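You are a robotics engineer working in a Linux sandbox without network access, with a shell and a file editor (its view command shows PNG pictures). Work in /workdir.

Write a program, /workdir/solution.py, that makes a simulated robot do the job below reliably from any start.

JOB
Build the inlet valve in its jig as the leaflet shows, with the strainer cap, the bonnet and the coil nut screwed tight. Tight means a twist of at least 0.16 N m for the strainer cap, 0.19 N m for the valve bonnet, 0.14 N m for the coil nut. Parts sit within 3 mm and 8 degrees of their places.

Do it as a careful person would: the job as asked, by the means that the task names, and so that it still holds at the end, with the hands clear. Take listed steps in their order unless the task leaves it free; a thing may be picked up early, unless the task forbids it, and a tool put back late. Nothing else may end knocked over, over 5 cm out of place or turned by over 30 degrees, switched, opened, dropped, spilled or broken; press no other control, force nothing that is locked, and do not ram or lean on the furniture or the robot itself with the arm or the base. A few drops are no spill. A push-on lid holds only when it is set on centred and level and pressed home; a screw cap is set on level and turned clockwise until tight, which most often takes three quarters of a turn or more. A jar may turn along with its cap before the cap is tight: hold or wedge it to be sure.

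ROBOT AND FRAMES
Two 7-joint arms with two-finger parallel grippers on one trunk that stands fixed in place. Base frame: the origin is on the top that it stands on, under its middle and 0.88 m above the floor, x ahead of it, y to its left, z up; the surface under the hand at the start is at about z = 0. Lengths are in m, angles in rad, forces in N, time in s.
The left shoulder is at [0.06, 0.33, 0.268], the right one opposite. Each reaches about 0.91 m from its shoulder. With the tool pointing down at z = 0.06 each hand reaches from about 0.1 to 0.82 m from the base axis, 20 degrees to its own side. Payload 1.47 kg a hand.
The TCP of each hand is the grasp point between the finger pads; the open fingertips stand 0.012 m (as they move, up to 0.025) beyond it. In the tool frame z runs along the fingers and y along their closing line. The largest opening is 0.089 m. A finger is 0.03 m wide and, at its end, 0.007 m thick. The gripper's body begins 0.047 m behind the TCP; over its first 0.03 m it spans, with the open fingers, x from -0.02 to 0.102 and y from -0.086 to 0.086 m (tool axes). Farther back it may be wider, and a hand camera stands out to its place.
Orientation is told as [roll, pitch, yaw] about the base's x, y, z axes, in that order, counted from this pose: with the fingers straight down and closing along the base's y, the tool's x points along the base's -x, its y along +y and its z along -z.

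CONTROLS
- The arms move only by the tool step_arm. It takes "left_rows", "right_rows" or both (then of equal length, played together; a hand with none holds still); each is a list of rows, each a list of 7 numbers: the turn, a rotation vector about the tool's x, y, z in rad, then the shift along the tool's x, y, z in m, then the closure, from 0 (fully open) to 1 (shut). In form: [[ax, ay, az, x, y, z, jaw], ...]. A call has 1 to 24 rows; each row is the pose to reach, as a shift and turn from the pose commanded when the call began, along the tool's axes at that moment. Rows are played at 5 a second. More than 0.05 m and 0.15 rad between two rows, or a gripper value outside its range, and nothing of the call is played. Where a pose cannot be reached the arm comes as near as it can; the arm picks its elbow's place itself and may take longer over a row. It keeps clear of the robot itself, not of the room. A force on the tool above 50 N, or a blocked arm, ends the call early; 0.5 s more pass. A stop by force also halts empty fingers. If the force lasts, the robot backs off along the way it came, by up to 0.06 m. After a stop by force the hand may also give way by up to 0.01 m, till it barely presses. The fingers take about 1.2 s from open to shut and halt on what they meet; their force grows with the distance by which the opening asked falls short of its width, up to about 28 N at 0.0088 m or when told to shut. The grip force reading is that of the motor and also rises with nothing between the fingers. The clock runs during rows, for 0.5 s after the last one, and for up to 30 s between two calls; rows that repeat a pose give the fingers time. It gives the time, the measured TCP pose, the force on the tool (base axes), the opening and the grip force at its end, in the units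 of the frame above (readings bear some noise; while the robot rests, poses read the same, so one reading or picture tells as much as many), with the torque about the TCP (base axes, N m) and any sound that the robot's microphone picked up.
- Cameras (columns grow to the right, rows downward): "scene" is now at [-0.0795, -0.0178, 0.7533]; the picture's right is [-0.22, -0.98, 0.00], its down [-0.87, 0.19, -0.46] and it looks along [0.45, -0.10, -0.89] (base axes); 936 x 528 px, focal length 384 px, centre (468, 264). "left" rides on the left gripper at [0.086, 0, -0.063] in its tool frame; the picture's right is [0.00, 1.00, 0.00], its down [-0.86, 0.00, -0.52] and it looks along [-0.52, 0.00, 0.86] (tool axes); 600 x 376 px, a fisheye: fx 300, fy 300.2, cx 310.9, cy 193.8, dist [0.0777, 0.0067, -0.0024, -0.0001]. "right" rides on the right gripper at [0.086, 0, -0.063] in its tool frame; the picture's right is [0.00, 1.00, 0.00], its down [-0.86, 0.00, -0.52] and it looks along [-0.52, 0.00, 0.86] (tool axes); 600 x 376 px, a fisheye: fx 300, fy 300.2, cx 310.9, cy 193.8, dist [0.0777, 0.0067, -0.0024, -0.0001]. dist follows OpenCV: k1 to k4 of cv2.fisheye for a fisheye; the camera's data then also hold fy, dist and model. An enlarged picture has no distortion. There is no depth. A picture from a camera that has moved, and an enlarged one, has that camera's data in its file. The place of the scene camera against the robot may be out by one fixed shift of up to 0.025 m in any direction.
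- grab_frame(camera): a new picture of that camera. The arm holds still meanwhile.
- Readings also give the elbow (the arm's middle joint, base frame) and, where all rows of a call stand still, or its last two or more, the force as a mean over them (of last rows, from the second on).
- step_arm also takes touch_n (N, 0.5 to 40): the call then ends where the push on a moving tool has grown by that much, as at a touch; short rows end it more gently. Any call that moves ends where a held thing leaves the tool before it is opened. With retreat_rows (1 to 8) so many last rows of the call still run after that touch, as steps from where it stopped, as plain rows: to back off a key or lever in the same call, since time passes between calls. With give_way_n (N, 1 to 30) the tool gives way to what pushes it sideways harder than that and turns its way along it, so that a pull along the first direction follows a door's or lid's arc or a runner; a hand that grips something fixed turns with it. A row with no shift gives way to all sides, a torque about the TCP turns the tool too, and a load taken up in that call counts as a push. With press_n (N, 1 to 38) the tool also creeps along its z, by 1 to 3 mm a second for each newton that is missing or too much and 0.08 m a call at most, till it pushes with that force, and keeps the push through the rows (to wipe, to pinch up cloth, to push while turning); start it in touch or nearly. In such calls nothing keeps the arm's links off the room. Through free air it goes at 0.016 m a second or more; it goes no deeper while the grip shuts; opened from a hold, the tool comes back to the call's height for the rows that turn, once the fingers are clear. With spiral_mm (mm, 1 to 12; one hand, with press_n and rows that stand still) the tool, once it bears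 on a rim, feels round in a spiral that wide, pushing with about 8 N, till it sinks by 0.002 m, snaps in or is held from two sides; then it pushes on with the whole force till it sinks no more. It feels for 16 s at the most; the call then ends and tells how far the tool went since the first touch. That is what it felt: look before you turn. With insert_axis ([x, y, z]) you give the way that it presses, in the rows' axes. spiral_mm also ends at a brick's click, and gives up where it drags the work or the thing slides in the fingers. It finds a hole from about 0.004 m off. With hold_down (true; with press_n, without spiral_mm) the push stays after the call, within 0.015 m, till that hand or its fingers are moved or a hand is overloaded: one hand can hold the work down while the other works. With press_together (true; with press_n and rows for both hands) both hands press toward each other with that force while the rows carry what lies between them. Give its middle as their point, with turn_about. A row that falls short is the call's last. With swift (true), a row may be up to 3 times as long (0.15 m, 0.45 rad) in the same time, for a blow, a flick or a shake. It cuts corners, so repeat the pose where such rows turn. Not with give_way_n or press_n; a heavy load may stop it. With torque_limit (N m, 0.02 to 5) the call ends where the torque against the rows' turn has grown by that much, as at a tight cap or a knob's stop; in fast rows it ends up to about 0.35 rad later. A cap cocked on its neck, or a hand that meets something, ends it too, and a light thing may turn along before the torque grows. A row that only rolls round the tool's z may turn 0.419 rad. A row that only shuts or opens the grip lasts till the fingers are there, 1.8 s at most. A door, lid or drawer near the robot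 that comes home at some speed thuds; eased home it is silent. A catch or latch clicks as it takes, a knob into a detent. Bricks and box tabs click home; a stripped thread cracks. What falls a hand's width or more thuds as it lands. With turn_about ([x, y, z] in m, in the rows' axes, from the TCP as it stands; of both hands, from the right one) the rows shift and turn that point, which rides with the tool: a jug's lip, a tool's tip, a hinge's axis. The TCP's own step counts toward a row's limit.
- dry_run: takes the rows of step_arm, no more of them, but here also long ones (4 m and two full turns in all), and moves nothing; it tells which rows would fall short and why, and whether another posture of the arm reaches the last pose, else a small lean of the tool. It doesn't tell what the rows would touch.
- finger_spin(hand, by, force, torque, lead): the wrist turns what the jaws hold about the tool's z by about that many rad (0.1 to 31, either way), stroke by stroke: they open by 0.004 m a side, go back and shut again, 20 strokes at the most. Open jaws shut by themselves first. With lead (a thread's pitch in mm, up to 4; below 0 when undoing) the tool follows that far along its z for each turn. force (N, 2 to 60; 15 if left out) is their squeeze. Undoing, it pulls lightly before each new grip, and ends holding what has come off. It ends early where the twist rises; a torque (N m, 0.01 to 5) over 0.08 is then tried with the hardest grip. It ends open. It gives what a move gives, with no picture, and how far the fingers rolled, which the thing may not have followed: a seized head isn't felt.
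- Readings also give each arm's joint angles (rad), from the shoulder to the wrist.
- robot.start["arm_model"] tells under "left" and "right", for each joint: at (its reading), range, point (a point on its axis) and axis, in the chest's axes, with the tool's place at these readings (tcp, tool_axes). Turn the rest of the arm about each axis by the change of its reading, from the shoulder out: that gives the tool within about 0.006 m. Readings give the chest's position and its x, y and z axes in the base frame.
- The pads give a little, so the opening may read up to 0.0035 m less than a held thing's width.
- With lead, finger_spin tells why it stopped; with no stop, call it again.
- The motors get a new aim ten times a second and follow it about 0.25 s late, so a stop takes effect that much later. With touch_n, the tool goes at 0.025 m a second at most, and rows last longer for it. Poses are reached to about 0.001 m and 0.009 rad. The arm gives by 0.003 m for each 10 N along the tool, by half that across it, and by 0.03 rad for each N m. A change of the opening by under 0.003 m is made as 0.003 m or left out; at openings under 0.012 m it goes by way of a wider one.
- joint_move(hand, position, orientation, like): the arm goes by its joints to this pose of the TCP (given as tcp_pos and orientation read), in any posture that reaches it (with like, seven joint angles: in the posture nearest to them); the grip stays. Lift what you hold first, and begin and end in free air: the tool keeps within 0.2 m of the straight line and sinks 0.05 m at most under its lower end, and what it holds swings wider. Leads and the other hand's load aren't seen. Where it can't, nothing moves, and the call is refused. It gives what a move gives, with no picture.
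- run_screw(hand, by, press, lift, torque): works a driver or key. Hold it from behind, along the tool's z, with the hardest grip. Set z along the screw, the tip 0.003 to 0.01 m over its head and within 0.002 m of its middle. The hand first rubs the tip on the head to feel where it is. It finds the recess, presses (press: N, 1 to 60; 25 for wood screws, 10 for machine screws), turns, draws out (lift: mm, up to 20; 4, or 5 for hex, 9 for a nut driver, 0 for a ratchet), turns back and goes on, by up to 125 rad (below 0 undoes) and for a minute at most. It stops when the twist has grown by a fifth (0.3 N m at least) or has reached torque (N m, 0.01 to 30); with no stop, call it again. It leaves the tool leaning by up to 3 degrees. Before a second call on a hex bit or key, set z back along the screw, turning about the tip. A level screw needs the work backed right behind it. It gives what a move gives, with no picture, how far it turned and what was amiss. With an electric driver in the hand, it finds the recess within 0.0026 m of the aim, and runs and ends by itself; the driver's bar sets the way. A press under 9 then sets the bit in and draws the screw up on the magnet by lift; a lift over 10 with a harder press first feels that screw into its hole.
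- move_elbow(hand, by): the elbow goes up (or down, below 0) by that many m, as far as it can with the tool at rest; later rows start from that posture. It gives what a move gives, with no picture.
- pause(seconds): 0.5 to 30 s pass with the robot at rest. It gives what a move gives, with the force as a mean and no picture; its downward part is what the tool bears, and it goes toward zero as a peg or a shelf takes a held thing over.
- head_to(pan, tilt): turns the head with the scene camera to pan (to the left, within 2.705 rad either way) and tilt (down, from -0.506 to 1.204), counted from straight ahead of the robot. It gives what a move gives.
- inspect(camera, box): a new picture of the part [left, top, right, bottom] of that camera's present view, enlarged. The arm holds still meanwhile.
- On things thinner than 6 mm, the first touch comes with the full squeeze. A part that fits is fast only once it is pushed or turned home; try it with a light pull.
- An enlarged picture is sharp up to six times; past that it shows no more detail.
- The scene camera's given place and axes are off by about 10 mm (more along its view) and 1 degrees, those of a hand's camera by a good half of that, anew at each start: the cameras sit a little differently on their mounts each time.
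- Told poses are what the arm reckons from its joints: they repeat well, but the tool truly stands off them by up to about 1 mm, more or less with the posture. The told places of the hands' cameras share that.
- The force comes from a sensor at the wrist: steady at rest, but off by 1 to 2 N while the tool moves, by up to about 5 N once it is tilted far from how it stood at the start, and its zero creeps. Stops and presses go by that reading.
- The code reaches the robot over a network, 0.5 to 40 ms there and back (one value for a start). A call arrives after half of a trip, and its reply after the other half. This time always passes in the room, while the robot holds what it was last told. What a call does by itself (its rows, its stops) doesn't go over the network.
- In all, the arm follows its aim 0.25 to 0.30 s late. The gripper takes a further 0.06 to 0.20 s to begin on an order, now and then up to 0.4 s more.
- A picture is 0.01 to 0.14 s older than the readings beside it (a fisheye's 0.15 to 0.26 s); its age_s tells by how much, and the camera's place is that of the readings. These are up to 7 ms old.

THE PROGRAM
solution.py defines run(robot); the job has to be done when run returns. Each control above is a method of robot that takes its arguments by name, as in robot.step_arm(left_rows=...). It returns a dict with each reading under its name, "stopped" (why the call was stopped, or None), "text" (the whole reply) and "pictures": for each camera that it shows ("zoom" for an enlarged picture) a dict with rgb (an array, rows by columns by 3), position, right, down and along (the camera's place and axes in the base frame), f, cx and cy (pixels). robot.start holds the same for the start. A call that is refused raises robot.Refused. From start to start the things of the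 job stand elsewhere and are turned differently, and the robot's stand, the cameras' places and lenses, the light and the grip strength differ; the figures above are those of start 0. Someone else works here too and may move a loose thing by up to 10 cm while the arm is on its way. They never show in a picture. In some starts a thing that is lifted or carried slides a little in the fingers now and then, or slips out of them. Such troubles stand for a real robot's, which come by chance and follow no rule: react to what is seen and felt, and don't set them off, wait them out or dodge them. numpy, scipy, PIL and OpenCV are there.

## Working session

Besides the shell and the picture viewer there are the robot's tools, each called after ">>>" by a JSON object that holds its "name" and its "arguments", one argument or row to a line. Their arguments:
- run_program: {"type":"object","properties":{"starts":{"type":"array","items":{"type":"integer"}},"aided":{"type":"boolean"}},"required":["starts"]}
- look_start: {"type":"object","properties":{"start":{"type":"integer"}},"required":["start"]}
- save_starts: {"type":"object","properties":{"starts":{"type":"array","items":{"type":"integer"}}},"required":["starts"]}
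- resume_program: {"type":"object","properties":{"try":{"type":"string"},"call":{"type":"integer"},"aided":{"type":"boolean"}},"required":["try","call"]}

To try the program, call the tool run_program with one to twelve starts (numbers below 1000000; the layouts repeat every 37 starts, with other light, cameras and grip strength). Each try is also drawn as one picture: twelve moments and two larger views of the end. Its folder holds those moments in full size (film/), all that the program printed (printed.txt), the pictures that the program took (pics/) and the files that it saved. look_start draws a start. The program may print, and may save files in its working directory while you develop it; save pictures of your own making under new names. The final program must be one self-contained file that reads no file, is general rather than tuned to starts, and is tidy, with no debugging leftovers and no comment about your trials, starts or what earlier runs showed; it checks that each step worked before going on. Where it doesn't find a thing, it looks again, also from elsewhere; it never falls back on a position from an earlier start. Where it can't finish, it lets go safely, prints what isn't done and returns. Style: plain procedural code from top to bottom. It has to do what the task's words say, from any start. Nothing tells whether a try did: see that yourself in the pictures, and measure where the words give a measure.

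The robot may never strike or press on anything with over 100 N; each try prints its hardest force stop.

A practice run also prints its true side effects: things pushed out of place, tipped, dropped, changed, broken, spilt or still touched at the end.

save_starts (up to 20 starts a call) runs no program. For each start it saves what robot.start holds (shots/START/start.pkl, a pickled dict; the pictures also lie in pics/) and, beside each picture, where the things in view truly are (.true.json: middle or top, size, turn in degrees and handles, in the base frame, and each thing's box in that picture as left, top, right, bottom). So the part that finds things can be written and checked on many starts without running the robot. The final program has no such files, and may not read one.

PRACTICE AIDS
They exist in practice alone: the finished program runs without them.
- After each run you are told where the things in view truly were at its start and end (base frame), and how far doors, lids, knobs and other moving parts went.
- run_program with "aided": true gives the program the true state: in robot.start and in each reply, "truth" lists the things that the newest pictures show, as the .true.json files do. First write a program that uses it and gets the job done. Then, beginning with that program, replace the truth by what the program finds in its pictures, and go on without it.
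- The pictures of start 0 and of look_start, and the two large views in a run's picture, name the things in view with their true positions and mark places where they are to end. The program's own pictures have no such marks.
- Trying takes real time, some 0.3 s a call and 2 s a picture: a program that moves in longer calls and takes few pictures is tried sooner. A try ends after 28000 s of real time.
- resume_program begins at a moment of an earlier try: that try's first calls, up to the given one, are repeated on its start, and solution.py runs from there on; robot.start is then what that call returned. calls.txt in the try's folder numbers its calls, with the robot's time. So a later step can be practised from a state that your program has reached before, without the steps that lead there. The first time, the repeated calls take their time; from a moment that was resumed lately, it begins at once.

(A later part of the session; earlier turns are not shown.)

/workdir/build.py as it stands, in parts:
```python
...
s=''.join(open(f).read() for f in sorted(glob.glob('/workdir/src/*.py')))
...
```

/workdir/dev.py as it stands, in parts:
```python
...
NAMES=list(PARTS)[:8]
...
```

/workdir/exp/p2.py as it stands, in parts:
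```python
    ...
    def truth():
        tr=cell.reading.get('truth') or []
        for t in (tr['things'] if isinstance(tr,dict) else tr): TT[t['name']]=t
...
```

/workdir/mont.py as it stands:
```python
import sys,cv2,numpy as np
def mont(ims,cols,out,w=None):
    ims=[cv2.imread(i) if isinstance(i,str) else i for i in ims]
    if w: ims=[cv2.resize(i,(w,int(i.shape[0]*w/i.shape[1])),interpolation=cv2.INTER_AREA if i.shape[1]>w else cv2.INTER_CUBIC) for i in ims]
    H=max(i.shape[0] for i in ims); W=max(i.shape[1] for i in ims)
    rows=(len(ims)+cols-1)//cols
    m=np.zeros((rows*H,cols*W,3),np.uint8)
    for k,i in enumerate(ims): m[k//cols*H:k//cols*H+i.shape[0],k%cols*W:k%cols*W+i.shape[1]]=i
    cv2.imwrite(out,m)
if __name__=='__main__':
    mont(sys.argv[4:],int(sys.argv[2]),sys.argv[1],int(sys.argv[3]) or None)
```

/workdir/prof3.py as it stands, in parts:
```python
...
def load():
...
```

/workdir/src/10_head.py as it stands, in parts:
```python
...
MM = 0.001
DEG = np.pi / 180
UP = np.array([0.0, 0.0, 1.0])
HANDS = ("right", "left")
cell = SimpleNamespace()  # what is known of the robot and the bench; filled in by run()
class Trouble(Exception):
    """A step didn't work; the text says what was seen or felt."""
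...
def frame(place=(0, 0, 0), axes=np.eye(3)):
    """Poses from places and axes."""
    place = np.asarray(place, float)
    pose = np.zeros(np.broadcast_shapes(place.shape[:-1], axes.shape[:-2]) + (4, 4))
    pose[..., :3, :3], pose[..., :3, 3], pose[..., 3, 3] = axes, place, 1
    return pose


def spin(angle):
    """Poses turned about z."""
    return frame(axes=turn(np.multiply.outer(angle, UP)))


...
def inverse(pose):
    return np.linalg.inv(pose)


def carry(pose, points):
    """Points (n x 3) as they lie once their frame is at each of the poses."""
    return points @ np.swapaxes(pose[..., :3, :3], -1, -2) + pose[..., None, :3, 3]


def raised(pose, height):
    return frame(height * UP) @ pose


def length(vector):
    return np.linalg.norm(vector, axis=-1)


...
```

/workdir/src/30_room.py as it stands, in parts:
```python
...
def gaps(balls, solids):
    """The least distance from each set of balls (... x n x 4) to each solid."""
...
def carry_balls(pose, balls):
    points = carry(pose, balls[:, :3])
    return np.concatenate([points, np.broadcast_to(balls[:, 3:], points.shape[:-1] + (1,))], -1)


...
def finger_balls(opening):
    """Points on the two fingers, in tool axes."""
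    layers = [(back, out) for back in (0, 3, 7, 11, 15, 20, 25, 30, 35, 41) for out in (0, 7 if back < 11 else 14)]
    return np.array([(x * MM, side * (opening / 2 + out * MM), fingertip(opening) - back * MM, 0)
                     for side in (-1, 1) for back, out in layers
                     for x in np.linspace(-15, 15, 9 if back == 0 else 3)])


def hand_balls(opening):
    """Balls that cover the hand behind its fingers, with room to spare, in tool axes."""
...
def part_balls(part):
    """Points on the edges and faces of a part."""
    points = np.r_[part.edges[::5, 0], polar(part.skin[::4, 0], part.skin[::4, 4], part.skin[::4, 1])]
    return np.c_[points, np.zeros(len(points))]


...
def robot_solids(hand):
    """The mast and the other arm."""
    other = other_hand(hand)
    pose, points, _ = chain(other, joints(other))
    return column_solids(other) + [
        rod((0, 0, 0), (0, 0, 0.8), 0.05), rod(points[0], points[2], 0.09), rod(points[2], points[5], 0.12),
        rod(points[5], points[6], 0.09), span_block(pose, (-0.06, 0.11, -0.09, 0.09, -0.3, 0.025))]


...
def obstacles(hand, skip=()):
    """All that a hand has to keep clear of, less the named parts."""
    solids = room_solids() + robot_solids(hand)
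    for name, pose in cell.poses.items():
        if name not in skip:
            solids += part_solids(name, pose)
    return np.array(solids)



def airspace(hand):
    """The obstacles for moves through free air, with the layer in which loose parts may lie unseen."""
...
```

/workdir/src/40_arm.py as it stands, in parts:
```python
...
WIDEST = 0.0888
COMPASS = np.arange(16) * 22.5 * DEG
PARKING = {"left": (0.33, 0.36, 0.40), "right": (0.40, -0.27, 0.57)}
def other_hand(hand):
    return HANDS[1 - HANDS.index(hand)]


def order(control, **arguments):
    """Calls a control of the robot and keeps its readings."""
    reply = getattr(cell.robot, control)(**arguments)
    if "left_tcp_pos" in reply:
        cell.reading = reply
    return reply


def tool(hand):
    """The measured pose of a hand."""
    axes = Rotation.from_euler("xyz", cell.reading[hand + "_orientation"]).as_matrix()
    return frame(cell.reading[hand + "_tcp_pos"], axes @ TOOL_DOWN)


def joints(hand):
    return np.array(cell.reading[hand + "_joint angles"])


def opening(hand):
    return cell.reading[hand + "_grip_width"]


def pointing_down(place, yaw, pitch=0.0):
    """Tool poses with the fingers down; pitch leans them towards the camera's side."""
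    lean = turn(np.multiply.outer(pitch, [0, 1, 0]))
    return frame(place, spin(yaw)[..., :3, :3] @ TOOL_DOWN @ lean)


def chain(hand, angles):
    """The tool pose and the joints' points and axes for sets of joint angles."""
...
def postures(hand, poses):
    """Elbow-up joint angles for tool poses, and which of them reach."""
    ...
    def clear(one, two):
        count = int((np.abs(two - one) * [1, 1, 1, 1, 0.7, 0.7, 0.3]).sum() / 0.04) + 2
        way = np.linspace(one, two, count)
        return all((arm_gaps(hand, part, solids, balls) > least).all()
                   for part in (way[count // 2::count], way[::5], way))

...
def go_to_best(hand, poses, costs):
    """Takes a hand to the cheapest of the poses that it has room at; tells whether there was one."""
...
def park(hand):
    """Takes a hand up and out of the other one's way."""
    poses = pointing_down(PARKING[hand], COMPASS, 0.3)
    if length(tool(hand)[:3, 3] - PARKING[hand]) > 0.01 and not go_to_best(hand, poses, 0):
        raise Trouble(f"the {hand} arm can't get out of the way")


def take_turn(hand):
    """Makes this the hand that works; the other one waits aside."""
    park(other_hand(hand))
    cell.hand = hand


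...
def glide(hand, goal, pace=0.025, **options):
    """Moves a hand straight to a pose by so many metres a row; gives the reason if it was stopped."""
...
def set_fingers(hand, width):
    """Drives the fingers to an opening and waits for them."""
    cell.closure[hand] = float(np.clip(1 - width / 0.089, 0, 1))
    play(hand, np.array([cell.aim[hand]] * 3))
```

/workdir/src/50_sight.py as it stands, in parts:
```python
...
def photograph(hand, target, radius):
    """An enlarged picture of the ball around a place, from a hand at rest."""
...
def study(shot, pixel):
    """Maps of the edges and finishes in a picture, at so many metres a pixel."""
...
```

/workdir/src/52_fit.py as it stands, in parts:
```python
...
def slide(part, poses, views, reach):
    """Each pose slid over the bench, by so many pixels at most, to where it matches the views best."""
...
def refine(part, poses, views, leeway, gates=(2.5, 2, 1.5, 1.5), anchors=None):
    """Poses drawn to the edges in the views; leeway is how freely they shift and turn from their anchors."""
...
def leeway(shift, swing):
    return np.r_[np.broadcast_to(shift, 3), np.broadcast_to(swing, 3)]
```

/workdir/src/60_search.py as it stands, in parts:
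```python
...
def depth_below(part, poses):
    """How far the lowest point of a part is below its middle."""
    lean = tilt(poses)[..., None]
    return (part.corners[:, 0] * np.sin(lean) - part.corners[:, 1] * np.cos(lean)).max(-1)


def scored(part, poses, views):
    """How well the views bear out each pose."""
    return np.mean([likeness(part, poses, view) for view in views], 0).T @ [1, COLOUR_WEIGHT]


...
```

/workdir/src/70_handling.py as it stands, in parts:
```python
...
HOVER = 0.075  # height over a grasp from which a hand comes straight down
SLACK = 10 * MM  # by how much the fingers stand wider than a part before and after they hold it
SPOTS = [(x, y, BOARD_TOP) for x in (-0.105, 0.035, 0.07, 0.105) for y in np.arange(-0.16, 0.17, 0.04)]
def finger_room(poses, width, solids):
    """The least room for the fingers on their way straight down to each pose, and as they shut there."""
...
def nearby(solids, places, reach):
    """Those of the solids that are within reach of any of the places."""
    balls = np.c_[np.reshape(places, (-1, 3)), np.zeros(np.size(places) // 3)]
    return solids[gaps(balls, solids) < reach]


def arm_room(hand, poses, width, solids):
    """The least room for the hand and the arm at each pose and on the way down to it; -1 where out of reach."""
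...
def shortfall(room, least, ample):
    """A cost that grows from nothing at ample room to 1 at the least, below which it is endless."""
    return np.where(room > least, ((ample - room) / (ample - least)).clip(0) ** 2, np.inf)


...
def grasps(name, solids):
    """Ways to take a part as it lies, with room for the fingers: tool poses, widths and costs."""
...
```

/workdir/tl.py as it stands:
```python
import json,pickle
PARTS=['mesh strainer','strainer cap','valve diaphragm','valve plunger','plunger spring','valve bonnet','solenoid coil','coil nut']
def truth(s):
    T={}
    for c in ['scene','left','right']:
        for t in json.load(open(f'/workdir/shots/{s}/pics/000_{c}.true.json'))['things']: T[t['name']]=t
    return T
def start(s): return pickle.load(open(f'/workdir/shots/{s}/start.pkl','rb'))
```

```bash
cd /workdir; cat src/60_search.py src/70_handling.py exp/lib.py exp/p3.py; cat dev.py; cat t5b.py
```

```text
# ---------------------------------------------------------------- finding the parts

TILES = [(-0.095, -0.175, 0), (0.095, -0.175, 0), (0.095, 0, 0), (0.095, 0.175, 0), (-0.095, 0.175, 0), (-0.095, 0, 0)]
BOARD_LABEL = (-0.136, -0.123, -0.06, 0.06, 0, 0.012)
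PLAINEST_FIRST = ("coil nut", "valve diaphragm", "valve bonnet", "solenoid coil", "strainer cap", "mesh strainer",
                  "valve plunger", "plunger spring")


def ring_of_axes(tilts, step):
    """Directions at the given tilts, about a step apart."""
    return np.array([polar(np.sin(lean), yaw, np.cos(lean)) for lean in tilts
                     for yaw in np.linspace(0, 2 * np.pi, int(2 * np.pi * np.sin(lean) / step) + 1, endpoint=False)])


def ground(places):
    """The height of the board or the bench at places."""
    local = carry(inverse(cell.board), np.reshape(places, (-1, 3))).reshape(np.shape(places))
    return BOARD_TOP * (np.abs(local[..., :2]) < BOARD_HALF).all(-1)


def depth_below(part, poses):
    """How far the lowest point of a part is below its middle."""
    lean = tilt(poses)[..., None]
    return (part.corners[:, 0] * np.sin(lean) - part.corners[:, 1] * np.cos(lean)).max(-1)


def scored(part, poses, views):
    """How well the views bear out each pose."""
    return np.mean([likeness(part, poses, view) for view in views], 0).T @ [1, COLOUR_WEIGHT]


def turned_to_marks(part, pose, views):
    """The pose turned about its axis, and if need be over, to where the part's marks are seen."""
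    marks = SimpleNamespace(**{**vars(part), "edges": part.edges[-part.marks:], "flanks": part.flanks[:0]})
    poses = pose @ frame(axes=turn([[0, 0, 0], [np.pi, 0, 0]]))[:, None] @ spin(np.arange(0, 360, 3) * DEG)
    poses = poses.reshape(-1, 4, 4)
    return poses[(scored(marks, poses, views) + 0.05 * poses[:, 2, 2]).argmax()]


def unlikely(part, poses, leaning):
    """A penalty for poses that reach into the board or the bench, or that lean on nothing."""
    room = gaps(carry_balls(poses, part_balls(part)), [span_block(cell.board, span) for span in FIXTURES[:2]])
    misfit = np.abs(room).sum(-1) if leaning else np.abs(room.min(-1))
    return 0.05 * leaning + 0.05 * (misfit / MM - 1.5).clip(0, 6)


def fit_loose(part, shots, place, reach):
    """Poses in which a part may rest or lean near a place, fitted to pictures, and their scores; the best first."""
    coarse, middling, fine = ([study(shot, pixel) for shot in shots]
                              for pixel in (part.pixel, part.size / 30, part.size / 50))
    floors = np.unique(ground(place + polar(part.size + reach / 2, COMPASS, 0)))
    kinds = [(ring_of_axes([lean], 10 * DEG), floor, False) for lean in np.r_[0, part.rests] for floor in floors]
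    if len(floors) > 1:
        kinds.append((ring_of_axes(np.arange(15, 170, 15) * DEG, 15 * DEG), 0, True))
    found, scores = [], []
    for axes, floor, leaning in kinds:
        freedom = leeway(2 * MM, 5 * DEG) if leaning else leeway([5 * MM, 5 * MM, FIXED], [FIXED, FIXED, 5 * DEG])
        poses = along(place * [1, 1, 0], axes)
        poses = frame(np.outer(floor + depth_below(part, poses), UP)) @ poses
        poses, matches = slide(part, poses, coarse, int(reach / coarse[0].pixel))
        poses = poses[np.argsort(-matches)[:8]]
        poses = np.r_[refine(part, poses, coarse, freedom), slide(part, poses, middling, 6)[0]]
        if part.marks:
            poses = turned_to_marks(part, poses[scored(part, poses, middling).argmax()], middling)[None]
        for views in (middling, fine):
            poses = refine(part, poses, views, freedom)
        found += list(poses)
        scores += list(scored(part, poses, fine) - unlikely(part, poses, leaning))
    ranks = np.argsort(scores)[::-1]
    return np.array(found)[ranks], np.array(scores)[ranks]


def clutter(name):
    """What stands on the board and the bench besides a part."""
    solids = room_solids()[2:] + [rod(-UP, UP, 0.06)] + column_solids("left") + column_solids("right")
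    return solids + [solid for other, pose in cell.poses.items() if other != name for solid in part_solids(other, pose)]


def likely_places(part, shot, solids):
    """Places in a picture that have a part's colours and edges of all directions, and how much so."""
    view = study(shot, max(part.radius / 12, 0.6 * MM))
    eye, side = view.pose[:3, 3], len(view.tensor)

    def places(pixels, height):
        ways = rays(view, pixels)
        return eye + ways * (height - eye[2]) / ways[..., 2:]

    grid = places(np.stack(np.meshgrid(*[(np.arange(80) + 0.5) * side / 80] * 2), -1), BOARD_TOP)[..., None, :]
    lines = grid + unit(eye - grid) * np.r_[0, np.geomspace(0.008, 0.25, 10)][:, None]
    lines = np.concatenate([lines, 0 * lines[..., :1]], -1)
    weight = np.where(gaps(lines, [span_block(cell.board, BOARD_LABEL)])[..., 0] > 2 * MM, 1, 0.4)
    weight = cv2.resize(np.float32(weight * (gaps(lines, solids).min(-1) > 3 * MM)), (side, side))
    for finger in carry(shot.tool, finger_balls(WIDEST)[:, :3] * [1.2, 1, 1]).reshape(2, -1, 3):
        hull = cv2.convexHull(np.int32(project(view, finger)))
        cv2.polylines(cv2.fillConvexPoly(weight, hull, 0), [hull], True, 0, side // 30)
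    colour = view.maps[2 + np.unique(part.skin[:, 5]).astype(int)].max(0) * view.foreign
    layers = np.dstack([*view.maps[:2], np.hypot(*view.maps[:2]), colour]) * weight[..., None]
    blur = cv2.GaussianBlur(layers, (0, 0), 0.7 * part.radius / view.pixel, borderType=cv2.BORDER_CONSTANT)
    interest = (blur[..., 2] - 0.7 * np.hypot(blur[..., 0], blur[..., 1])) * blur[..., 3]
    pixels = np.argwhere((interest == cv2.dilate(interest, np.ones((25, 25)))) & (interest > 0.02))
    return zip(interest[tuple(pixels.T)], places(pixels[:, ::-1], BOARD_TOP + 0.5 * part.size))


def spot(name, tiles):
    """Places of what looks like a part in pictures of the bench; the best first."""
    part, solids, suspects, found = PARTS[name], clutter(name), [], []
    for _, place in sorted((row for tile in tiles for row in likely_places(part, tile, solids)), key=lambda row: -row[0]):
        if len(suspects) < 9 and all(length(place - other) > 1.2 * part.size for other in suspects):
            suspects.append(place)
            tile = min(tiles, key=lambda tile: length(tile.target - place))
            poses, scores = fit_loose(part, [tile], place, 0.8 * part.size + 5 * MM)
            found.append((scores[0], poses[0, :3, 3]))
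    return [place for score, place in sorted(found, key=lambda row: -row[0]) if score > 0.45]


def survey(sweep):
    """Pictures that cover the board and the bench around it; each sweep is from another side."""
    side = UP + polar(0.4 * (sweep > 0), 2.1 * sweep, 0)
    places = carry(cell.board, np.array(TILES) * (1 + 0.1 * sweep))
    tiles = [look_at(cell.hand, place, 0.135, 0.36, side) for place in places]
    return [tile for tile in tiles if tile]


def look_round(place, radius, count):
    """Close pictures of a place from different sides, one at a time."""
    eyes = []
    for _ in range(count):
        for hand in (cell.hand, other_hand(cell.hand))[:1 if eyes else 2]:
            take_turn(hand)
            aside = (tool(hand) @ cell.mount[hand])[:3, 3] - place
            shot = look_at(hand, place, radius, 0.17, polar(0.5, np.arctan2(aside[1], aside[0]), 0.86), eyes)
            if shot:
                eyes.append((shot.tool @ cell.mount[hand])[:3, 3])
                yield shot
                break


def measure(name, place):
    """Measures how a part lies near a place; tells whether it is there."""
    part, shots, scores = PARTS[name], [], [0]
    cell.poses.pop(name, None)
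    for shot in look_round(place, 1.5 * part.size + 0.015, 3):
        shots.append(shot)
        poses, scores = fit_loose(part, shots, place, 0.6 * part.size + 0.01)
        if scores[0] < 0.55:
            break
    if scores[0] > 0.68:
        cell.poses[name] = poses[0]
    return name in cell.poses


def find(name, tiles=None):
    """Finds a loose part: where it was last seen, or else anywhere on the bench."""
    if name in cell.poses and measure(name, cell.poses[name][:3, 3]):
        return
    for sweep in range(4):
        if any(measure(name, place) for place in spot(name, tiles or survey(sweep))[:5]):
            return
        tiles = None
    raise Trouble(f"the {name} isn't in sight")


# ---------------------------------------------------------------- taking parts and setting them down

HOVER = 0.075  # height over a grasp from which a hand comes straight down
SLACK = 10 * MM  # by how much the fingers stand wider than a part before and after they hold it
SPOTS = [(x, y, BOARD_TOP) for x in (-0.105, 0.035, 0.07, 0.105) for y in np.arange(-0.16, 0.17, 0.04)]


def finger_room(poses, width, solids):
    """The least room for the fingers on their way straight down to each pose, and as they shut there."""
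    wide = finger_balls(width + SLACK)
    room = gaps(carry_balls(poses, finger_balls(width)), solids)
    for height in (0, 6 * MM, 14 * MM, 25 * MM, 40 * MM):
        room = np.minimum(room, gaps(carry_balls(raised(poses, height), wide), solids))
    return room.min(-1)


def around(name, pose, width):
    """The stretches of a part that stand out beyond fingers which hold it at a width."""
    radii = np.r_[PARTS[name].grips[:, 0], 1]
    return [solid for solid, radius in zip(part_solids(name, pose), radii) if 2 * radius > width + 1 * MM]


def nearby(solids, places, reach):
    """Those of the solids that are within reach of any of the places."""
    balls = np.c_[np.reshape(places, (-1, 3)), np.zeros(np.size(places) // 3)]
    return solids[gaps(balls, solids) < reach]


def arm_room(hand, poses, width, solids):
    """The least room for the hand and the arm at each pose and on the way down to it; -1 where out of reach."""
    room = gaps(carry_balls(poses, hand_balls(width + SLACK)), solids).min(-1)
    kept = np.flatnonzero(room > 0)
    if len(kept):
        angles, reached = postures(hand, raised(poses[kept], HOVER))
        room[kept] = np.minimum(room[kept], arm_gaps(hand, angles, solids, hand_balls(WIDEST)).min(-1))
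        for height in (HOVER / 2, 0):
            angles, there = solve(hand, raised(poses[kept], height), angles)
            room[kept] = np.minimum(room[kept], arm_gaps(hand, angles, solids, hand_balls(width + SLACK)).min(-1))
            reached &= there & (np.abs(angles[:, 6]) < 2.9)
        room[kept[~reached]] = -1
    return room


def shortfall(room, least, ample):
    """A cost that grows from nothing at ample room to 1 at the least, below which it is endless."""
    return np.where(room > least, ((ample - room) / (ample - least)).clip(0) ** 2, np.inf)


def holds(name, radius, low, high):
    """Tool poses at which level jaws shut across a stretch of a part, and the length that the pads get of it."""
    pose = cell.poses[name]
    yaws = COMPASS if tilt(pose) < 3 * DEG else np.arctan2(pose[1, 2], pose[0, 2]) + np.array([0, np.pi])
    pitches = np.arange(-45, 71, 15 if len(yaws) > 2 else 5) * DEG
    tools = pointing_down(carry(pose, (low + high) / 2 * UP[None])[0], *np.meshgrid(yaws, pitches)).reshape(-1, 1, 4, 4)
    tip, span = fingertip(2 * radius), (high - low) / 2
    steps = np.meshgrid(np.arange(-0.016 - span, 0.016 + span, 3 * MM), 0, np.arange(-span, 0.02 + span, 2.5 * MM) - tip)
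    tools = (tools @ frame(np.stack(steps, -1).reshape(-1, 3))).reshape(-1, 4, 4)
    x, _, z = np.moveaxis(carry(inverse(tools) @ pose, np.outer(np.arange(low + MM / 2, high, MM), UP)), -1, 0)
    overlap = ((np.abs(x) < 13.5 * MM) & (z < tip - 1 * MM) & (z > tip - 0.03)).sum(-1) * MM
    return tools[overlap > 3.5 * MM], overlap[overlap > 3.5 * MM]


def grasps(name, solids):
    """Ways to take a part as it lies, with room for the fingers: tool poses, widths and costs."""
    pose, found = cell.poses[name], []
    for radius, low, high in PARTS[name].grips[PARTS[name].grips[:, 0] > 5 * MM]:
        tools, overlap = holds(name, radius, low, high)
        kept = carry(tools, finger_balls(2 * radius)[[0, 8], :3])[..., 2].min(-1) > 1.5 * MM
        near = list(nearby(solids, pose[:3, 3], 0.09)) + around(name, pose, 2 * radius)
        costs = shortfall(finger_room(tools[kept], 2 * radius, near), 1.3 * MM, 3.5 * MM)
        costs = costs + shortfall(overlap[kept], 3 * MM, 14 * MM) + 10 * length((inverse(tools[kept]) @ pose)[:, :3, 3])
        found.append((tools[kept], np.full(len(costs), 2 * radius), costs + 0.3 * tilt(tools[kept] @ frame(axes=TOOL_DOWN))))
    tools, widths, costs = (np.concatenate(column) for column in zip(*found))
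    return tools[costs < np.inf], widths[costs < np.inf], costs[costs < np.inf]


def rest_poses(name, lean, solids):
    """Poses in which a part rests at a tilt on a free spot of the board, and costs for want of room."""
    part = PARTS[name]
    leaning = frame(axes=turn([0, lean, 0]))
    poses = frame(carry(cell.board, np.array(SPOTS)) + depth_below(part, leaning) * UP)[:, None] @ spin(COMPASS) @ leaning
    poses = poses.reshape(-1, 4, 4)
    costs = shortfall(gaps(carry_balls(poses, part_balls(part)[::3]), solids[2:]).min(-1), 10 * MM, 35 * MM)
    return poses[costs < np.inf], costs[costs < np.inf]


def plan_move(hand, name, lean):
    """How a hand can take a part and set it down on the board at a tilt, or None."""
    part, pose, solids = PARTS[name], cell.poses[name], obstacles(hand, [name])
    tools, widths, costs = grasps(name, solids)
    rests, rest_costs = rest_poses(name, lean, solids)
    if not len(tools) or not len(rests):
        return None
    # Jaws stay level if the part is first spun about its axis until its y is along them.
    held = inverse(tools) @ pose
    held = held @ spin(np.arctan2(-held[:, 1, 0], held[:, 1, 1]) + np.pi * (tools[:, :3, 0] @ np.cross(pose[:3, 2], tools[:, :3, 1]).T).diagonal().clip(0, 0))
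    return None
import pickle, time
SHOTS=[]; TT={}; TAG=['']
_photo=photograph
def photograph(hand,target,radius):
    s=_photo(hand,target,radius)
    SHOTS.append(SimpleNamespace(**{**vars(s),'rgb':cv2.imencode('.png',s.rgb)[1],'views':{},'tag':TAG[0],'target':np.array(target),'width':opening(hand)}))
    return s
_order=order
def order(control,**k):
    r=_order(control,**k)
    tr=r.get('truth') or []
    for t in (tr['things'] if isinstance(tr,dict) else tr): TT[t['name']]=t
    return r
def init(robot):
    cell.robot=robot; cell.reading=robot.start; cell.held=None; cell.poses={}; cell.board=cell.leaflet=None
    cell.aim={h:tool(h) for h in HANDS}; cell.closure={h:0. for h in HANDS}; cell.mount={h:CAMERA for h in HANDS}
    cell.wood={h:np.array([0.16,-0.32,4.9]) for h in HANDS}; cell.hand='left'
    tr=robot.start.get('truth') or []
    for t in (tr['things'] if isinstance(tr,dict) else tr): TT[t['name']]=t
def save():
    pickle.dump(SHOTS,open('shots.pkl','wb')); pickle.dump(TT,open('truth.pkl','wb'))
    pickle.dump((cell.board,cell.leaflet,cell.mount,cell.wood,cell.poses),open('cal.pkl','wb'))
def run(robot):
    init(robot); t0=time.time()
    try:
        TAG[0]='bench'; find_bench()
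        TAG[0]='tile'
        for x,y in [(-.095,-.175),(.095,-.175),(.095,0),(.095,.175),(-.095,.175),(-.095,0)]:
            look_at('right',carry(cell.board,np.array([[x,y,0.012]]))[0],0.135,0.36)
        names=list(PARTS)[:8]
        def hand_for(n):
            c=np.array(TT[n]['centre']); return 'right' if length(c[:2]-[0.06,-0.33])>0.25 else 'left'
        for n in sorted(names,key=hand_for,reverse=True):
            h=hand_for(n); take_turn(h); c=np.array(TT[n]['centre']); TAG[0]=n; eyes=[]
            for k in range(3):
                cam=(tool(h)@cell.mount[h])[:3,3]-c
                s=look_at(h,c,1.5*size(PARTS[n])+0.015,0.17,polar(0.5,np.arctan2(cam[1],cam[0]),0.86),eyes)
                if s: eyes.append((s.tool@cell.mount[h])[:3,3])
                else: print('no view',n,k)
    finally:
        save(); print(round(time.time()-t0),cell.reading['t'])
import glob,pickle,sys,json,time
from types import SimpleNamespace as NS
for f in sorted(glob.glob('/workdir/src/*.py')): exec(compile(open(f).read(),f,'exec'),globals())
from mont import mont
np.set_printoptions(suppress=True,linewidth=170,precision=4)
def loadshots(run):
    out=[]
    for s in pickle.load(open(f'/workdir/runs/{run}/shots.pkl','rb')):
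        if isinstance(s,dict):
            s=NS(hand=s['hand'],tool=s['tcp'],rgb=s['rgb'],focal=s['f'],centre=np.array([s['cx'],s['cy']]),range=length((s['tcp']@CAMERA)[:3,3]-s['target']),tag=s['tag'],target=s['target'])
        if s.rgb.ndim<3: s.rgb=cv2.imdecode(s.rgb,1)
        s.views={}; s.screens=[]; out.append(s)
    return out
def overlay(shot,items,col=(255,0,255),im=None):
    v=NS(pose=shot.tool@cell.mount[shot.hand],focal=shot.focal,centre=shot.centre,screens=[])
    im=shot.rgb[...,::-1].copy() if im is None else im
    for part,pose in items:
        P,W,seen=outline(part,pose,v)
        for u in project(v,P)[seen]: cv2.circle(im,tuple(np.round(u*8).astype(int)),9,col,-1,cv2.LINE_AA,3)
    return im
cell.mount={h:CAMERA for h in HANDS}; cell.wood={h:np.zeros(3) for h in HANDS}
import tl
class Fake:
    Refused=RuntimeError
    def __init__(s,n):
        s.start=tl.start(n); s.r={k:v for k,v in s.start.items() if k!='pictures'}; s.log=[]
    def setq(s,h,q):
        T=chain(h,np.array(q))[0]; s.r=dict(s.r); s.r[h+'_joint angles']=list(q); s.r[h+'_tcp_pos']=T[:3,3]
        s.r[h+'_orientation']=Rotation.from_matrix(T[:3,:3]@TOOL_DOWN).as_euler('xyz'); s.r['stopped']=None; return s.r
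    def joint_move(s,hand,position,like,orientation): s.log.append((hand,np.round(like,2))); return s.setq(hand,like)
    def pause(s,seconds): return s.r
def setup(n):
    cell.robot=Fake(n); cell.reading=cell.robot.r; cell.held=None; cell.poses={}
    cell.aim={h:tool(h) for h in HANDS}; cell.closure={h:0. for h in HANDS}
    T=tl.truth(n); cell.board=frame([0.3,-0.17 if n%37 in(16,20,28,32) else -0.12,0]); cell.leaflet=frame([0.5,cell.board[1,3],0])
    if 'valve leaflet' in T:
        L=T['valve leaflet']; cell.leaflet=frame([*L['centre'][:2],0])@spin((L['yaw']+90)*DEG)@frame([-L['size'][1]/2,0,0])
    return T
def put(h,p,yaw,pitch=0):
    q,ok=postures(h,pointing_down(p,yaw,pitch)); assert ok; cell.reading=cell.robot.setq(h,q); cell.aim[h]=tool(h)
NAMES=list(PARTS)[:8]
def useRun(run):
    b,l,m,w,p=pickle.load(open(f'/workdir/runs/{run}/cal.pkl','rb'))
    n=int(run.split('start')[1]); setup(n%37)
    cell.board,cell.leaflet,cell.mount,cell.wood,cell.poses=b,l,m,w,dict(p)
    return loadshots(run),tl.truth(n%37)
def useRun2(run):
    S,T=useRun(run); T=pickle.load(open(f'/workdir/runs/{run}/truth.pkl','rb'))
    tiles=[s for s in S if s.tag=='tile']; b=raised(cell.board,BOARD_TOP)
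    for px in (2*MM,1*MM): b=refine(BOARD,b[None],[study(s,px) for s in tiles],leeway([0.02,0.02,FIXED],[FIXED,FIXED,0.1]))[0]
    cell.board=raised(b,-b[2,3]); return S,T
def crop(s,part,pose,n=220,c=None):
    v=study(s,1e-5); c=pose[:3,3] if c is None else c; u=project(v,c); h=int(1.25*size(part)/v.pixel)+4
    im=cv2.resize(cv2.getRectSubPix(s.rgb[...,::-1].copy(),(2*h,2*h),tuple(map(float,u))),(n,n),interpolation=cv2.INTER_AREA if 2*h>n else cv2.INTER_CUBIC)
    Q,W,seen=outline(part,pose,v)
    for q in ((project(v,Q)[seen]-u)/h+1)*n/2-0.5: cv2.circle(im,tuple(np.round(q*8).astype(int)),6,(255,0,255),-1,cv2.LINE_AA,3)
    return im
R14=[f'014_start{r}' for r in (77,81,82,84,88,90,91,97,98,99,105,109)]
def size(p): return p.size
from dev import *
from multiprocessing import Pool
cv2.setNumThreads(1)
def job(run):
    S,T=useRun2(run); out=[]; rng=np.random.default_rng(1)
    for name in NAMES:
        sh=[s for s in S if s.tag==name]
        if len(sh)<2 or (len(sys.argv)>1 and not any(a in name for a in sys.argv[1:])): continue
        part=PARTS[name]; c=sh[0].target; t=time.time()
        P,sc=fit_loose(part,sh[:3],c+np.r_[rng.normal(0,3e-3,2),0],0.5*size(part)+0.008)
        dot=P[:,:3,2]@P[0,:3,2]
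        if 'sol' in name: c=c-P[0,:3,0]*0.004
        if name in('mesh strainer','plunger spring'): dot=abs(dot)
        other=[x for x,d,p in zip(sc,dot,P) if d<0.94 or length(p[:3,3]-P[0,:3,3])>0.004]
        out.append((run,name,P[0],sc[0],sc[0]-(other[0] if other else 0),length(P[0,:3,3]-c),tilt(P[0])/DEG,T[name]['tilt'],time.time()-t,[crop(s,part,P[0],c=c) for s in sh[:2]]))
    return out
if __name__=='__main__':
    res=sum(Pool(2).map(job,R14),[]); pickle.dump(res,open('fits.pkl','wb')); bad=[]
    for name in NAMES:
        L=[r for r in res if r[1]==name]
        if not L: continue
        print(name,'t',round(np.mean([r[8] for r in L]),1),' '.join(f"{r[3]*100:.0f}/{r[4]*100:.0f}" for r in L))
        for r in L:
            dt=abs(r[6]-r[7]); dt=min(dt,abs(180-r[6]-r[7])) if name in('mesh strainer','plunger spring') else dt
            if r[5]>0.0025 or dt>4: print('   BAD',r[0][9:],f'd={r[5]*1e3:.1f} tilt {r[6]:.0f} vs {r[7]}'); bad+=r[9]
    if bad: mont(bad[:48],8,'pics/a.png')
```

View /workdir/start0/pics/000_scene.png

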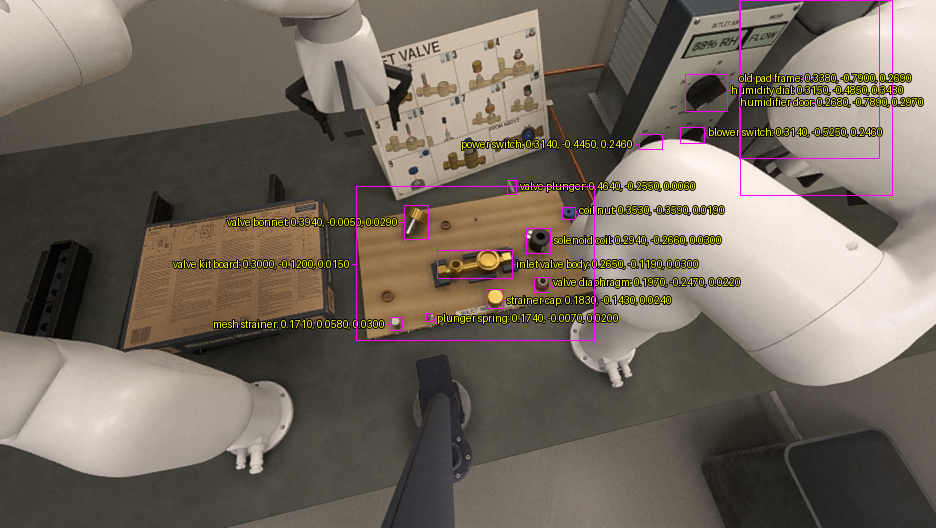

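```bash
cd /workdir; time OMP_NUM_THREADS=1 python3 t5b.py 2>&1 | tail -20; head -12 runs/014_start98/calls.txt | cut -c1-220; tail -3 runs/014_start98/calls.txt | cut -c1-200; ls runs/014_start98; cat build.py; python3 -c "
import pickle; s=pickle.load(open('shots/0/start.pkl','rb')); print(s.keys()); print(s['arm_model']['right']['range'])"
```

```text
mesh strainer t 0.7 105/62 108/62 103/64 94/59 98/54 93/50 100/60 107/39 100/58 98/63 97/54 101/61
strainer cap t 0.9 113/46 97/28 113/48 97/26 105/49 107/36 103/14 106/13 105/23 109/44 86/28 105/45
valve diaphragm t 1.0 95/56 106/65 103/63 97/57 99/54 97/56 100/60 103/62 102/59 98/60 93/53 89/52
valve plunger t 0.7 85/46 83/42 89/50 84/48 85/42 81/41 89/46 95/40 85/24 73/36 91/46
plunger spring t 1.1 91/31 85/24 87/29 89/27 85/28 96/39 87/28 76/21 85/29 89/31 82/21 82/18
valve bonnet t 2.5 96/37 101/56 92/49 95/47 91/36 98/44 97/40 98/47 91/29 98/52 87/44 90/31
solenoid coil t 1.7 103/54 106/63 105/41 102/46 108/81 97/49 103/50 103/57 105/85 42/11 109/55
coil nut t 1.1 101/27 95/30 112/41 109/45 107/44 103/48 109/40 108/44 107/47 86/22 93/26
1 1.6 s joint_move
2 2.6 s pause
3 2.7 s inspect
4 4.6 s joint_move
5 6.0 s joint_move
6 7.3 s joint_move
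7 8.7 s joint_move
8 10.0 s joint_move
9 11.4 s joint_move
10 12.4 s pause
11 12.4 s inspect
12 13.7 s joint_move
125 159.6 s inspect
126 162.4 s joint_move
127 163.7 s joint_move
cal.pkl
calls.txt
film
film.png
pics
printed.txt
shots.pkl
solution.py
truth.pkl
import sys,glob
s=''.join(open(f).read() for f in sorted(glob.glob('/workdir/src/*.py')))
for f in sys.argv[1:]: s+='\n'+open(f).read()
open('/workdir/solution.py','w').write(s.rstrip()+'\n')
dict_keys(['stopped', 'text', 't', 'left_tcp_pos', 'left_orientation', 'left_contact_force', 'left_wrist_torque', 'left_grip_width', 'left_gripper_force', 'left_joint angles', 'left_elbow', 'right_tcp_pos', 'right_orientation', 'right_contact_force', 'right_wrist_torque', 'right_grip_width', 'right_gripper_force', 'right_joint angles', 'right_elbow', 'chest position', 'chest axes', 'head pan, tilt', 'pictures', 'arm_model'])
[[-3.05433, 3.05433], [-2.02458, 2.05949], [-3.05433, 3.05433], [-0.05236, 3.15905], [-3.05433, 3.05433], [-1.65806, 3.10669], [-3.05433, 3.05433]]
real	1m14.997s
user	2m15.211s
sys	0m2.471s
```

```bash
cd /workdir; python3 - <<'E'
import re
p='src/30_room.py'; s=open(p).read()
s=s.replace('''    """The mast and the other arm."""
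    other = other_hand(hand)
    pose, points, _ = chain(other, joints(other))''','''    """The mast and the other arm, which waits while this one works."""
    other = other_hand(hand)
    pose, points, _ = chain(other, cell.parked[other])''')
s=s.replace("    return np.array(solids)\n\n\n\ndef airspace","    return np.array(solids)\n\n\ndef airspace")
open(p,'w').write(s.rstrip()+'\n\n')
p='src/40_arm.py'; s=open(p).read()
s=s.replace('''        raise Trouble(f"the {hand} arm can't get out of the way")
''','''        raise Trouble(f"the {hand} arm can't get out of the way")
    cell.parked[hand] = joints(hand)
''')
open(p,'w').write(s)
p='src/70_handling.py'; s=open(p).read()
s=s[:s.index('def rest_poses')]
s+='''def settings(name, held, widths, leans):
    """For each way of holding a part, the best tool pose that sets it down at one of the tilts, and its cost.

    The poses are those over the origin of a level floor. A part with a broad foot may be let go a little askew.
    """
    part, upright = PARTS[name], np.arctan2(held[:, 0, 2], -held[:, 2, 2])
    askew = 0.4 * np.arctan2(part.grips[part.grips[:, 1].argmin(), 0], part.half)
    options = [(lean * side, 0) for lean in leans for side in (-1, 1)]
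    options += [(share * askew, share ** 2) for share in (-1, -0.5, 0.5, 1) if 0 in leans and askew > 10 * DEG]
    pitches = (upright + np.array(options)[:, :1] + np.pi) % (2 * np.pi) - np.pi
    tools = pointing_down((0, 0, 0), 0, pitches)
    tools = frame(depth_below(part, tools @ held)[..., None] * UP - (tools @ held)[..., :3, 3]) @ tools
    costs = 0.3 * np.abs(pitches) + np.array(options)[:, 1:]
    for width in np.unique(widths):
        for balls, least, ample in ((finger_balls(width), 1.5, 4), (hand_balls(width + SLACK), 2, 15)):
            room = (carry(tools[:, widths == width], balls[:, :3])[..., 2] - balls[:, 3]).min(-1)
            costs[:, widths == width] += shortfall(room, least * MM, ample * MM)
    return tools[costs.argmin(0), np.arange(len(held))], costs.min(0)


def places_for(hand, name, setting, held, width):
    """Tool poses that set a part down on free spots of the board, and their costs."""
    solids = obstacles(hand, [name])
    tools = (frame(carry(cell.board, np.array(SPOTS)))[:, None] @ spin(COMPASS) @ setting).reshape(-1, 4, 4)
    near = nearby(solids[2:], tools[::len(COMPASS), :3, 3], 0.1)
    costs = shortfall(gaps(carry_balls(tools @ held, part_balls(PARTS[name])[::3]), near).min(-1), 12 * MM, 35 * MM)
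    costs = costs + length((tools @ held)[:, :3, 3] - cell.poses[name][:3, 3])
    tools, costs = tools[costs < np.inf], costs[costs < np.inf]
    costs = costs + shortfall(finger_room(tools, width, near), 4 * MM, 12 * MM)
    costs = costs + shortfall(arm_room(hand, tools, width, solids[2:]), 5 * MM, 30 * MM)
    return tools[costs < np.inf], costs[costs < np.inf]


def moves(name, leans):
    """Ways to take a part and set it down on the board at one of the tilts; the best first."""
    tools, widths, costs = grasps(name, obstacles(cell.hand, [name]))
    if not len(tools):
        return []
    held = inverse(tools) @ cell.poses[name]
    setting, setting_costs = settings(name, held, widths, leans)
    ranks = np.argsort(costs + setting_costs)
    ranks = ranks[np.unique(tools[ranks, :3, :3].round(2) + 0.0, axis=0, return_index=True)[1]]
    found = []
    for hand in HANDS:
        room = np.array([arm_room(hand, tools[ranks], width, obstacles(hand, [name])) for width in np.unique(widths)])
        room = room[np.searchsorted(np.unique(widths), widths[ranks]), np.arange(len(ranks))]
        totals = (costs + setting_costs)[ranks] + shortfall(room, 2 * MM, 15 * MM) + 0.1 * (hand != cell.hand)
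        for total, best in sorted(zip(totals, ranks))[:3]:
            if total < np.inf:
                places, place_costs = places_for(hand, name, setting[best], held[best], widths[best])
                found += [SimpleNamespace(hand=hand, grasp=tools[best], width=widths[best], place=place, cost=total + cost)
                          for place, cost in zip(places, place_costs)]
    return sorted(found, key=lambda move: move.cost)


def sight(name, shot, reach):
    """Corrects where a part stands by one picture; tells whether the picture bears it out."""
    part = PARTS[name]
    shot.screens = [(PARTS[other], cell.poses[other]) for other in cell.fitted if other != name]
    poses = slide(part, cell.poses[name][None], [study(shot, part.pixel)], int(reach / part.pixel))[0]
    for pixel in (part.size / 30, part.size / 50):
        view = study(shot, pixel)
        poses = refine(part, poses, [view], leeway([3 * MM, 3 * MM, FIXED], [FIXED, FIXED, 2 * DEG]))
    seen = scored(part, poses, [view])[0] > 0.6
    if seen:
        cell.poses[name] = poses[0]
    return seen


def glance(hand, name, reach=8 * MM):
    """Looks at a part from where the hand is; tells whether it is about where it was."""
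    order("pause", seconds=0.5)
    return sight(name, photograph(hand, cell.poses[name][:3, 3], 1.5 * PARTS[name].size + 0.015), reach)


def go_to(hand, pose):
    if not go_to_best(hand, pose[None], 0):
        raise Trouble(f"the {hand} arm finds no clear way")


def pick(hand, name, grasp, width):
    """Takes a part from above and lifts it."""
    take_turn(hand)
    set_fingers(hand, WIDEST)
    held = inverse(grasp) @ cell.poses[name]
    go_to(hand, raised(grasp, HOVER))
    if not glance(hand, name):
        raise Trouble(f"the {name} has been moved")
    grasp = cell.poses[name] @ inverse(held)
    set_fingers(hand, width + SLACK)
    if glide(hand, raised(grasp, 0.04)) or glide(hand, grasp, 4 * MM, touch_n=5):
        raise Trouble(f"the fingers met something on their way to the {name}")
    held = inverse(tool(hand)) @ cell.poses[name]
    held[1, 3] = 0
    set_fingers(hand, width - 9 * MM)
    if not -4.5 * MM < opening(hand) - width < 2 * MM:
        raise Trouble(f"the fingers didn't shut on the {name}")
    cell.held = SimpleNamespace(hand=hand, name=name, pose=held, width=width)
    del cell.poses[name]
    if glide(hand, raised(grasp, 0.01), 4 * MM) or glide(hand, raised(grasp, HOVER), 0.015):
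        raise Trouble(f"the {name} didn't come up with the hand")


def lower(hand, goal, beyond=4 * MM):
    """Lowers what a hand holds to a pose and on until it touches; gives how far above the pose it stopped."""
    if not glide(hand, raised(goal, 6 * MM), 2 * MM, touch_n=4):
        glide(hand, raised(goal, -beyond), 1 * MM, touch_n=3)
    return tool(hand)[2, 3] - goal[2, 3]


def release():
    """Opens the fingers and lifts the hand clear."""
    held, cell.held = cell.held, None
    cell.poses[held.name] = tool(held.hand) @ held.pose
    set_fingers(held.hand, held.width + SLACK)
    start = cell.aim[held.hand]
    glide(held.hand, raised(start, 0.02), 5 * MM)
    glide(held.hand, raised(start, HOVER))


def shift(name, move):
    """Takes a part and sets it down elsewhere on the board."""
    pick(move.hand, name, move.grasp, move.width)
    go_to(move.hand, raised(move.place, HOVER))
    glide(move.hand, raised(move.place, 0.025), 0.015)
    lower(move.hand, move.place)
    release()
'''
open(p,'w').write(s)
p='dev.py'; s=open(p).read()
s=s.replace("cell.closure={h:0. for h in HANDS}\n","cell.closure={h:0. for h in HANDS}; cell.fitted=[]; cell.hand='right'\n    cell.parked={h:postures(h,pointing_down(PARKING[h],0.,0.3))[0] for h in HANDS}\n")
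open(p,'w').write(s)
E
cat > t11.py <<'E'
from dev import *
from multiprocessing import Pool
cv2.setNumThreads(1)
def truth_poses(T):
    out={}
    for n in NAMES:
        if n not in T: continue
        t=T[n]; lean=t['tilt']*DEG; c=np.array(t['centre'])
        if lean<0.03:
            P=frame(c)@spin((t['yaw']+90)*DEG)
            if 'sol' in n: P=P@frame([-0.004,0,0])
        else: P=None
        out[n]=P
    return out
if __name__=='__main__':
    T=tl.truth(2)
    for n in NAMES: print(n,{k:v for k,v in T[n].items() if k not in('name','box')})
E
python3 t11.py; python3 - <<'E'
import pickle
r=pickle.load(open('/workdir/fits.pkl','rb'))
print(sorted({int(x[0].split('start')[1])%37 for x in r}))
E
```

```text
mesh strainer {'centre': [0.352, 0.091, 0.03], 'size': [0.015, 0.015, 0.036], 'yaw': 136.0, 'tilt': 0, 'foot_top_z': [0.012, 0.048]}
strainer cap {'centre': [0.266, 0.117, 0.024], 'size': [0.032, 0.032, 0.024], 'yaw': 102.0, 'tilt': 0, 'foot_top_z': [0.012, 0.036]}
valve diaphragm {'centre': [0.354, -0.151, 0.022], 'size': [0.032, 0.032, 0.02], 'yaw': -43.0, 'tilt': 0, 'foot_top_z': [0.012, 0.032]}
valve plunger {'centre': [0.204, -0.039, 0.033], 'size': [0.013, 0.013, 0.042], 'yaw': 57.0, 'tilt': 0, 'foot_top_z': [0.012, 0.054]}
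plunger spring {'centre': [0.285, -0.266, 0.02], 'size': [0.012, 0.012, 0.016], 'yaw': 63.0, 'tilt': 0, 'foot_top_z': [0.012, 0.028]}
valve bonnet {'centre': [0.205, -0.344, 0.029], 'size': [0.05, 0.05, 0.071], 'yaw': -161.0, 'tilt': 113, 'foot_top_z': [-0.008, 0.066]}
solenoid coil {'centre': [0.384, -0.359, 0.03], 'size': [0.042, 0.05, 0.036], 'yaw': -142.0, 'tilt': 0, 'foot_top_z': [0.012, 0.049]}
coil nut {'centre': [0.282, -0.009, 0.019], 'size': [0.028, 0.028, 0.014], 'yaw': -149.0, 'tilt': 0, 'foot_top_z': [0.012, 0.026]}
[3, 7, 8, 10, 14, 16, 17, 23, 24, 25, 31, 35]
```

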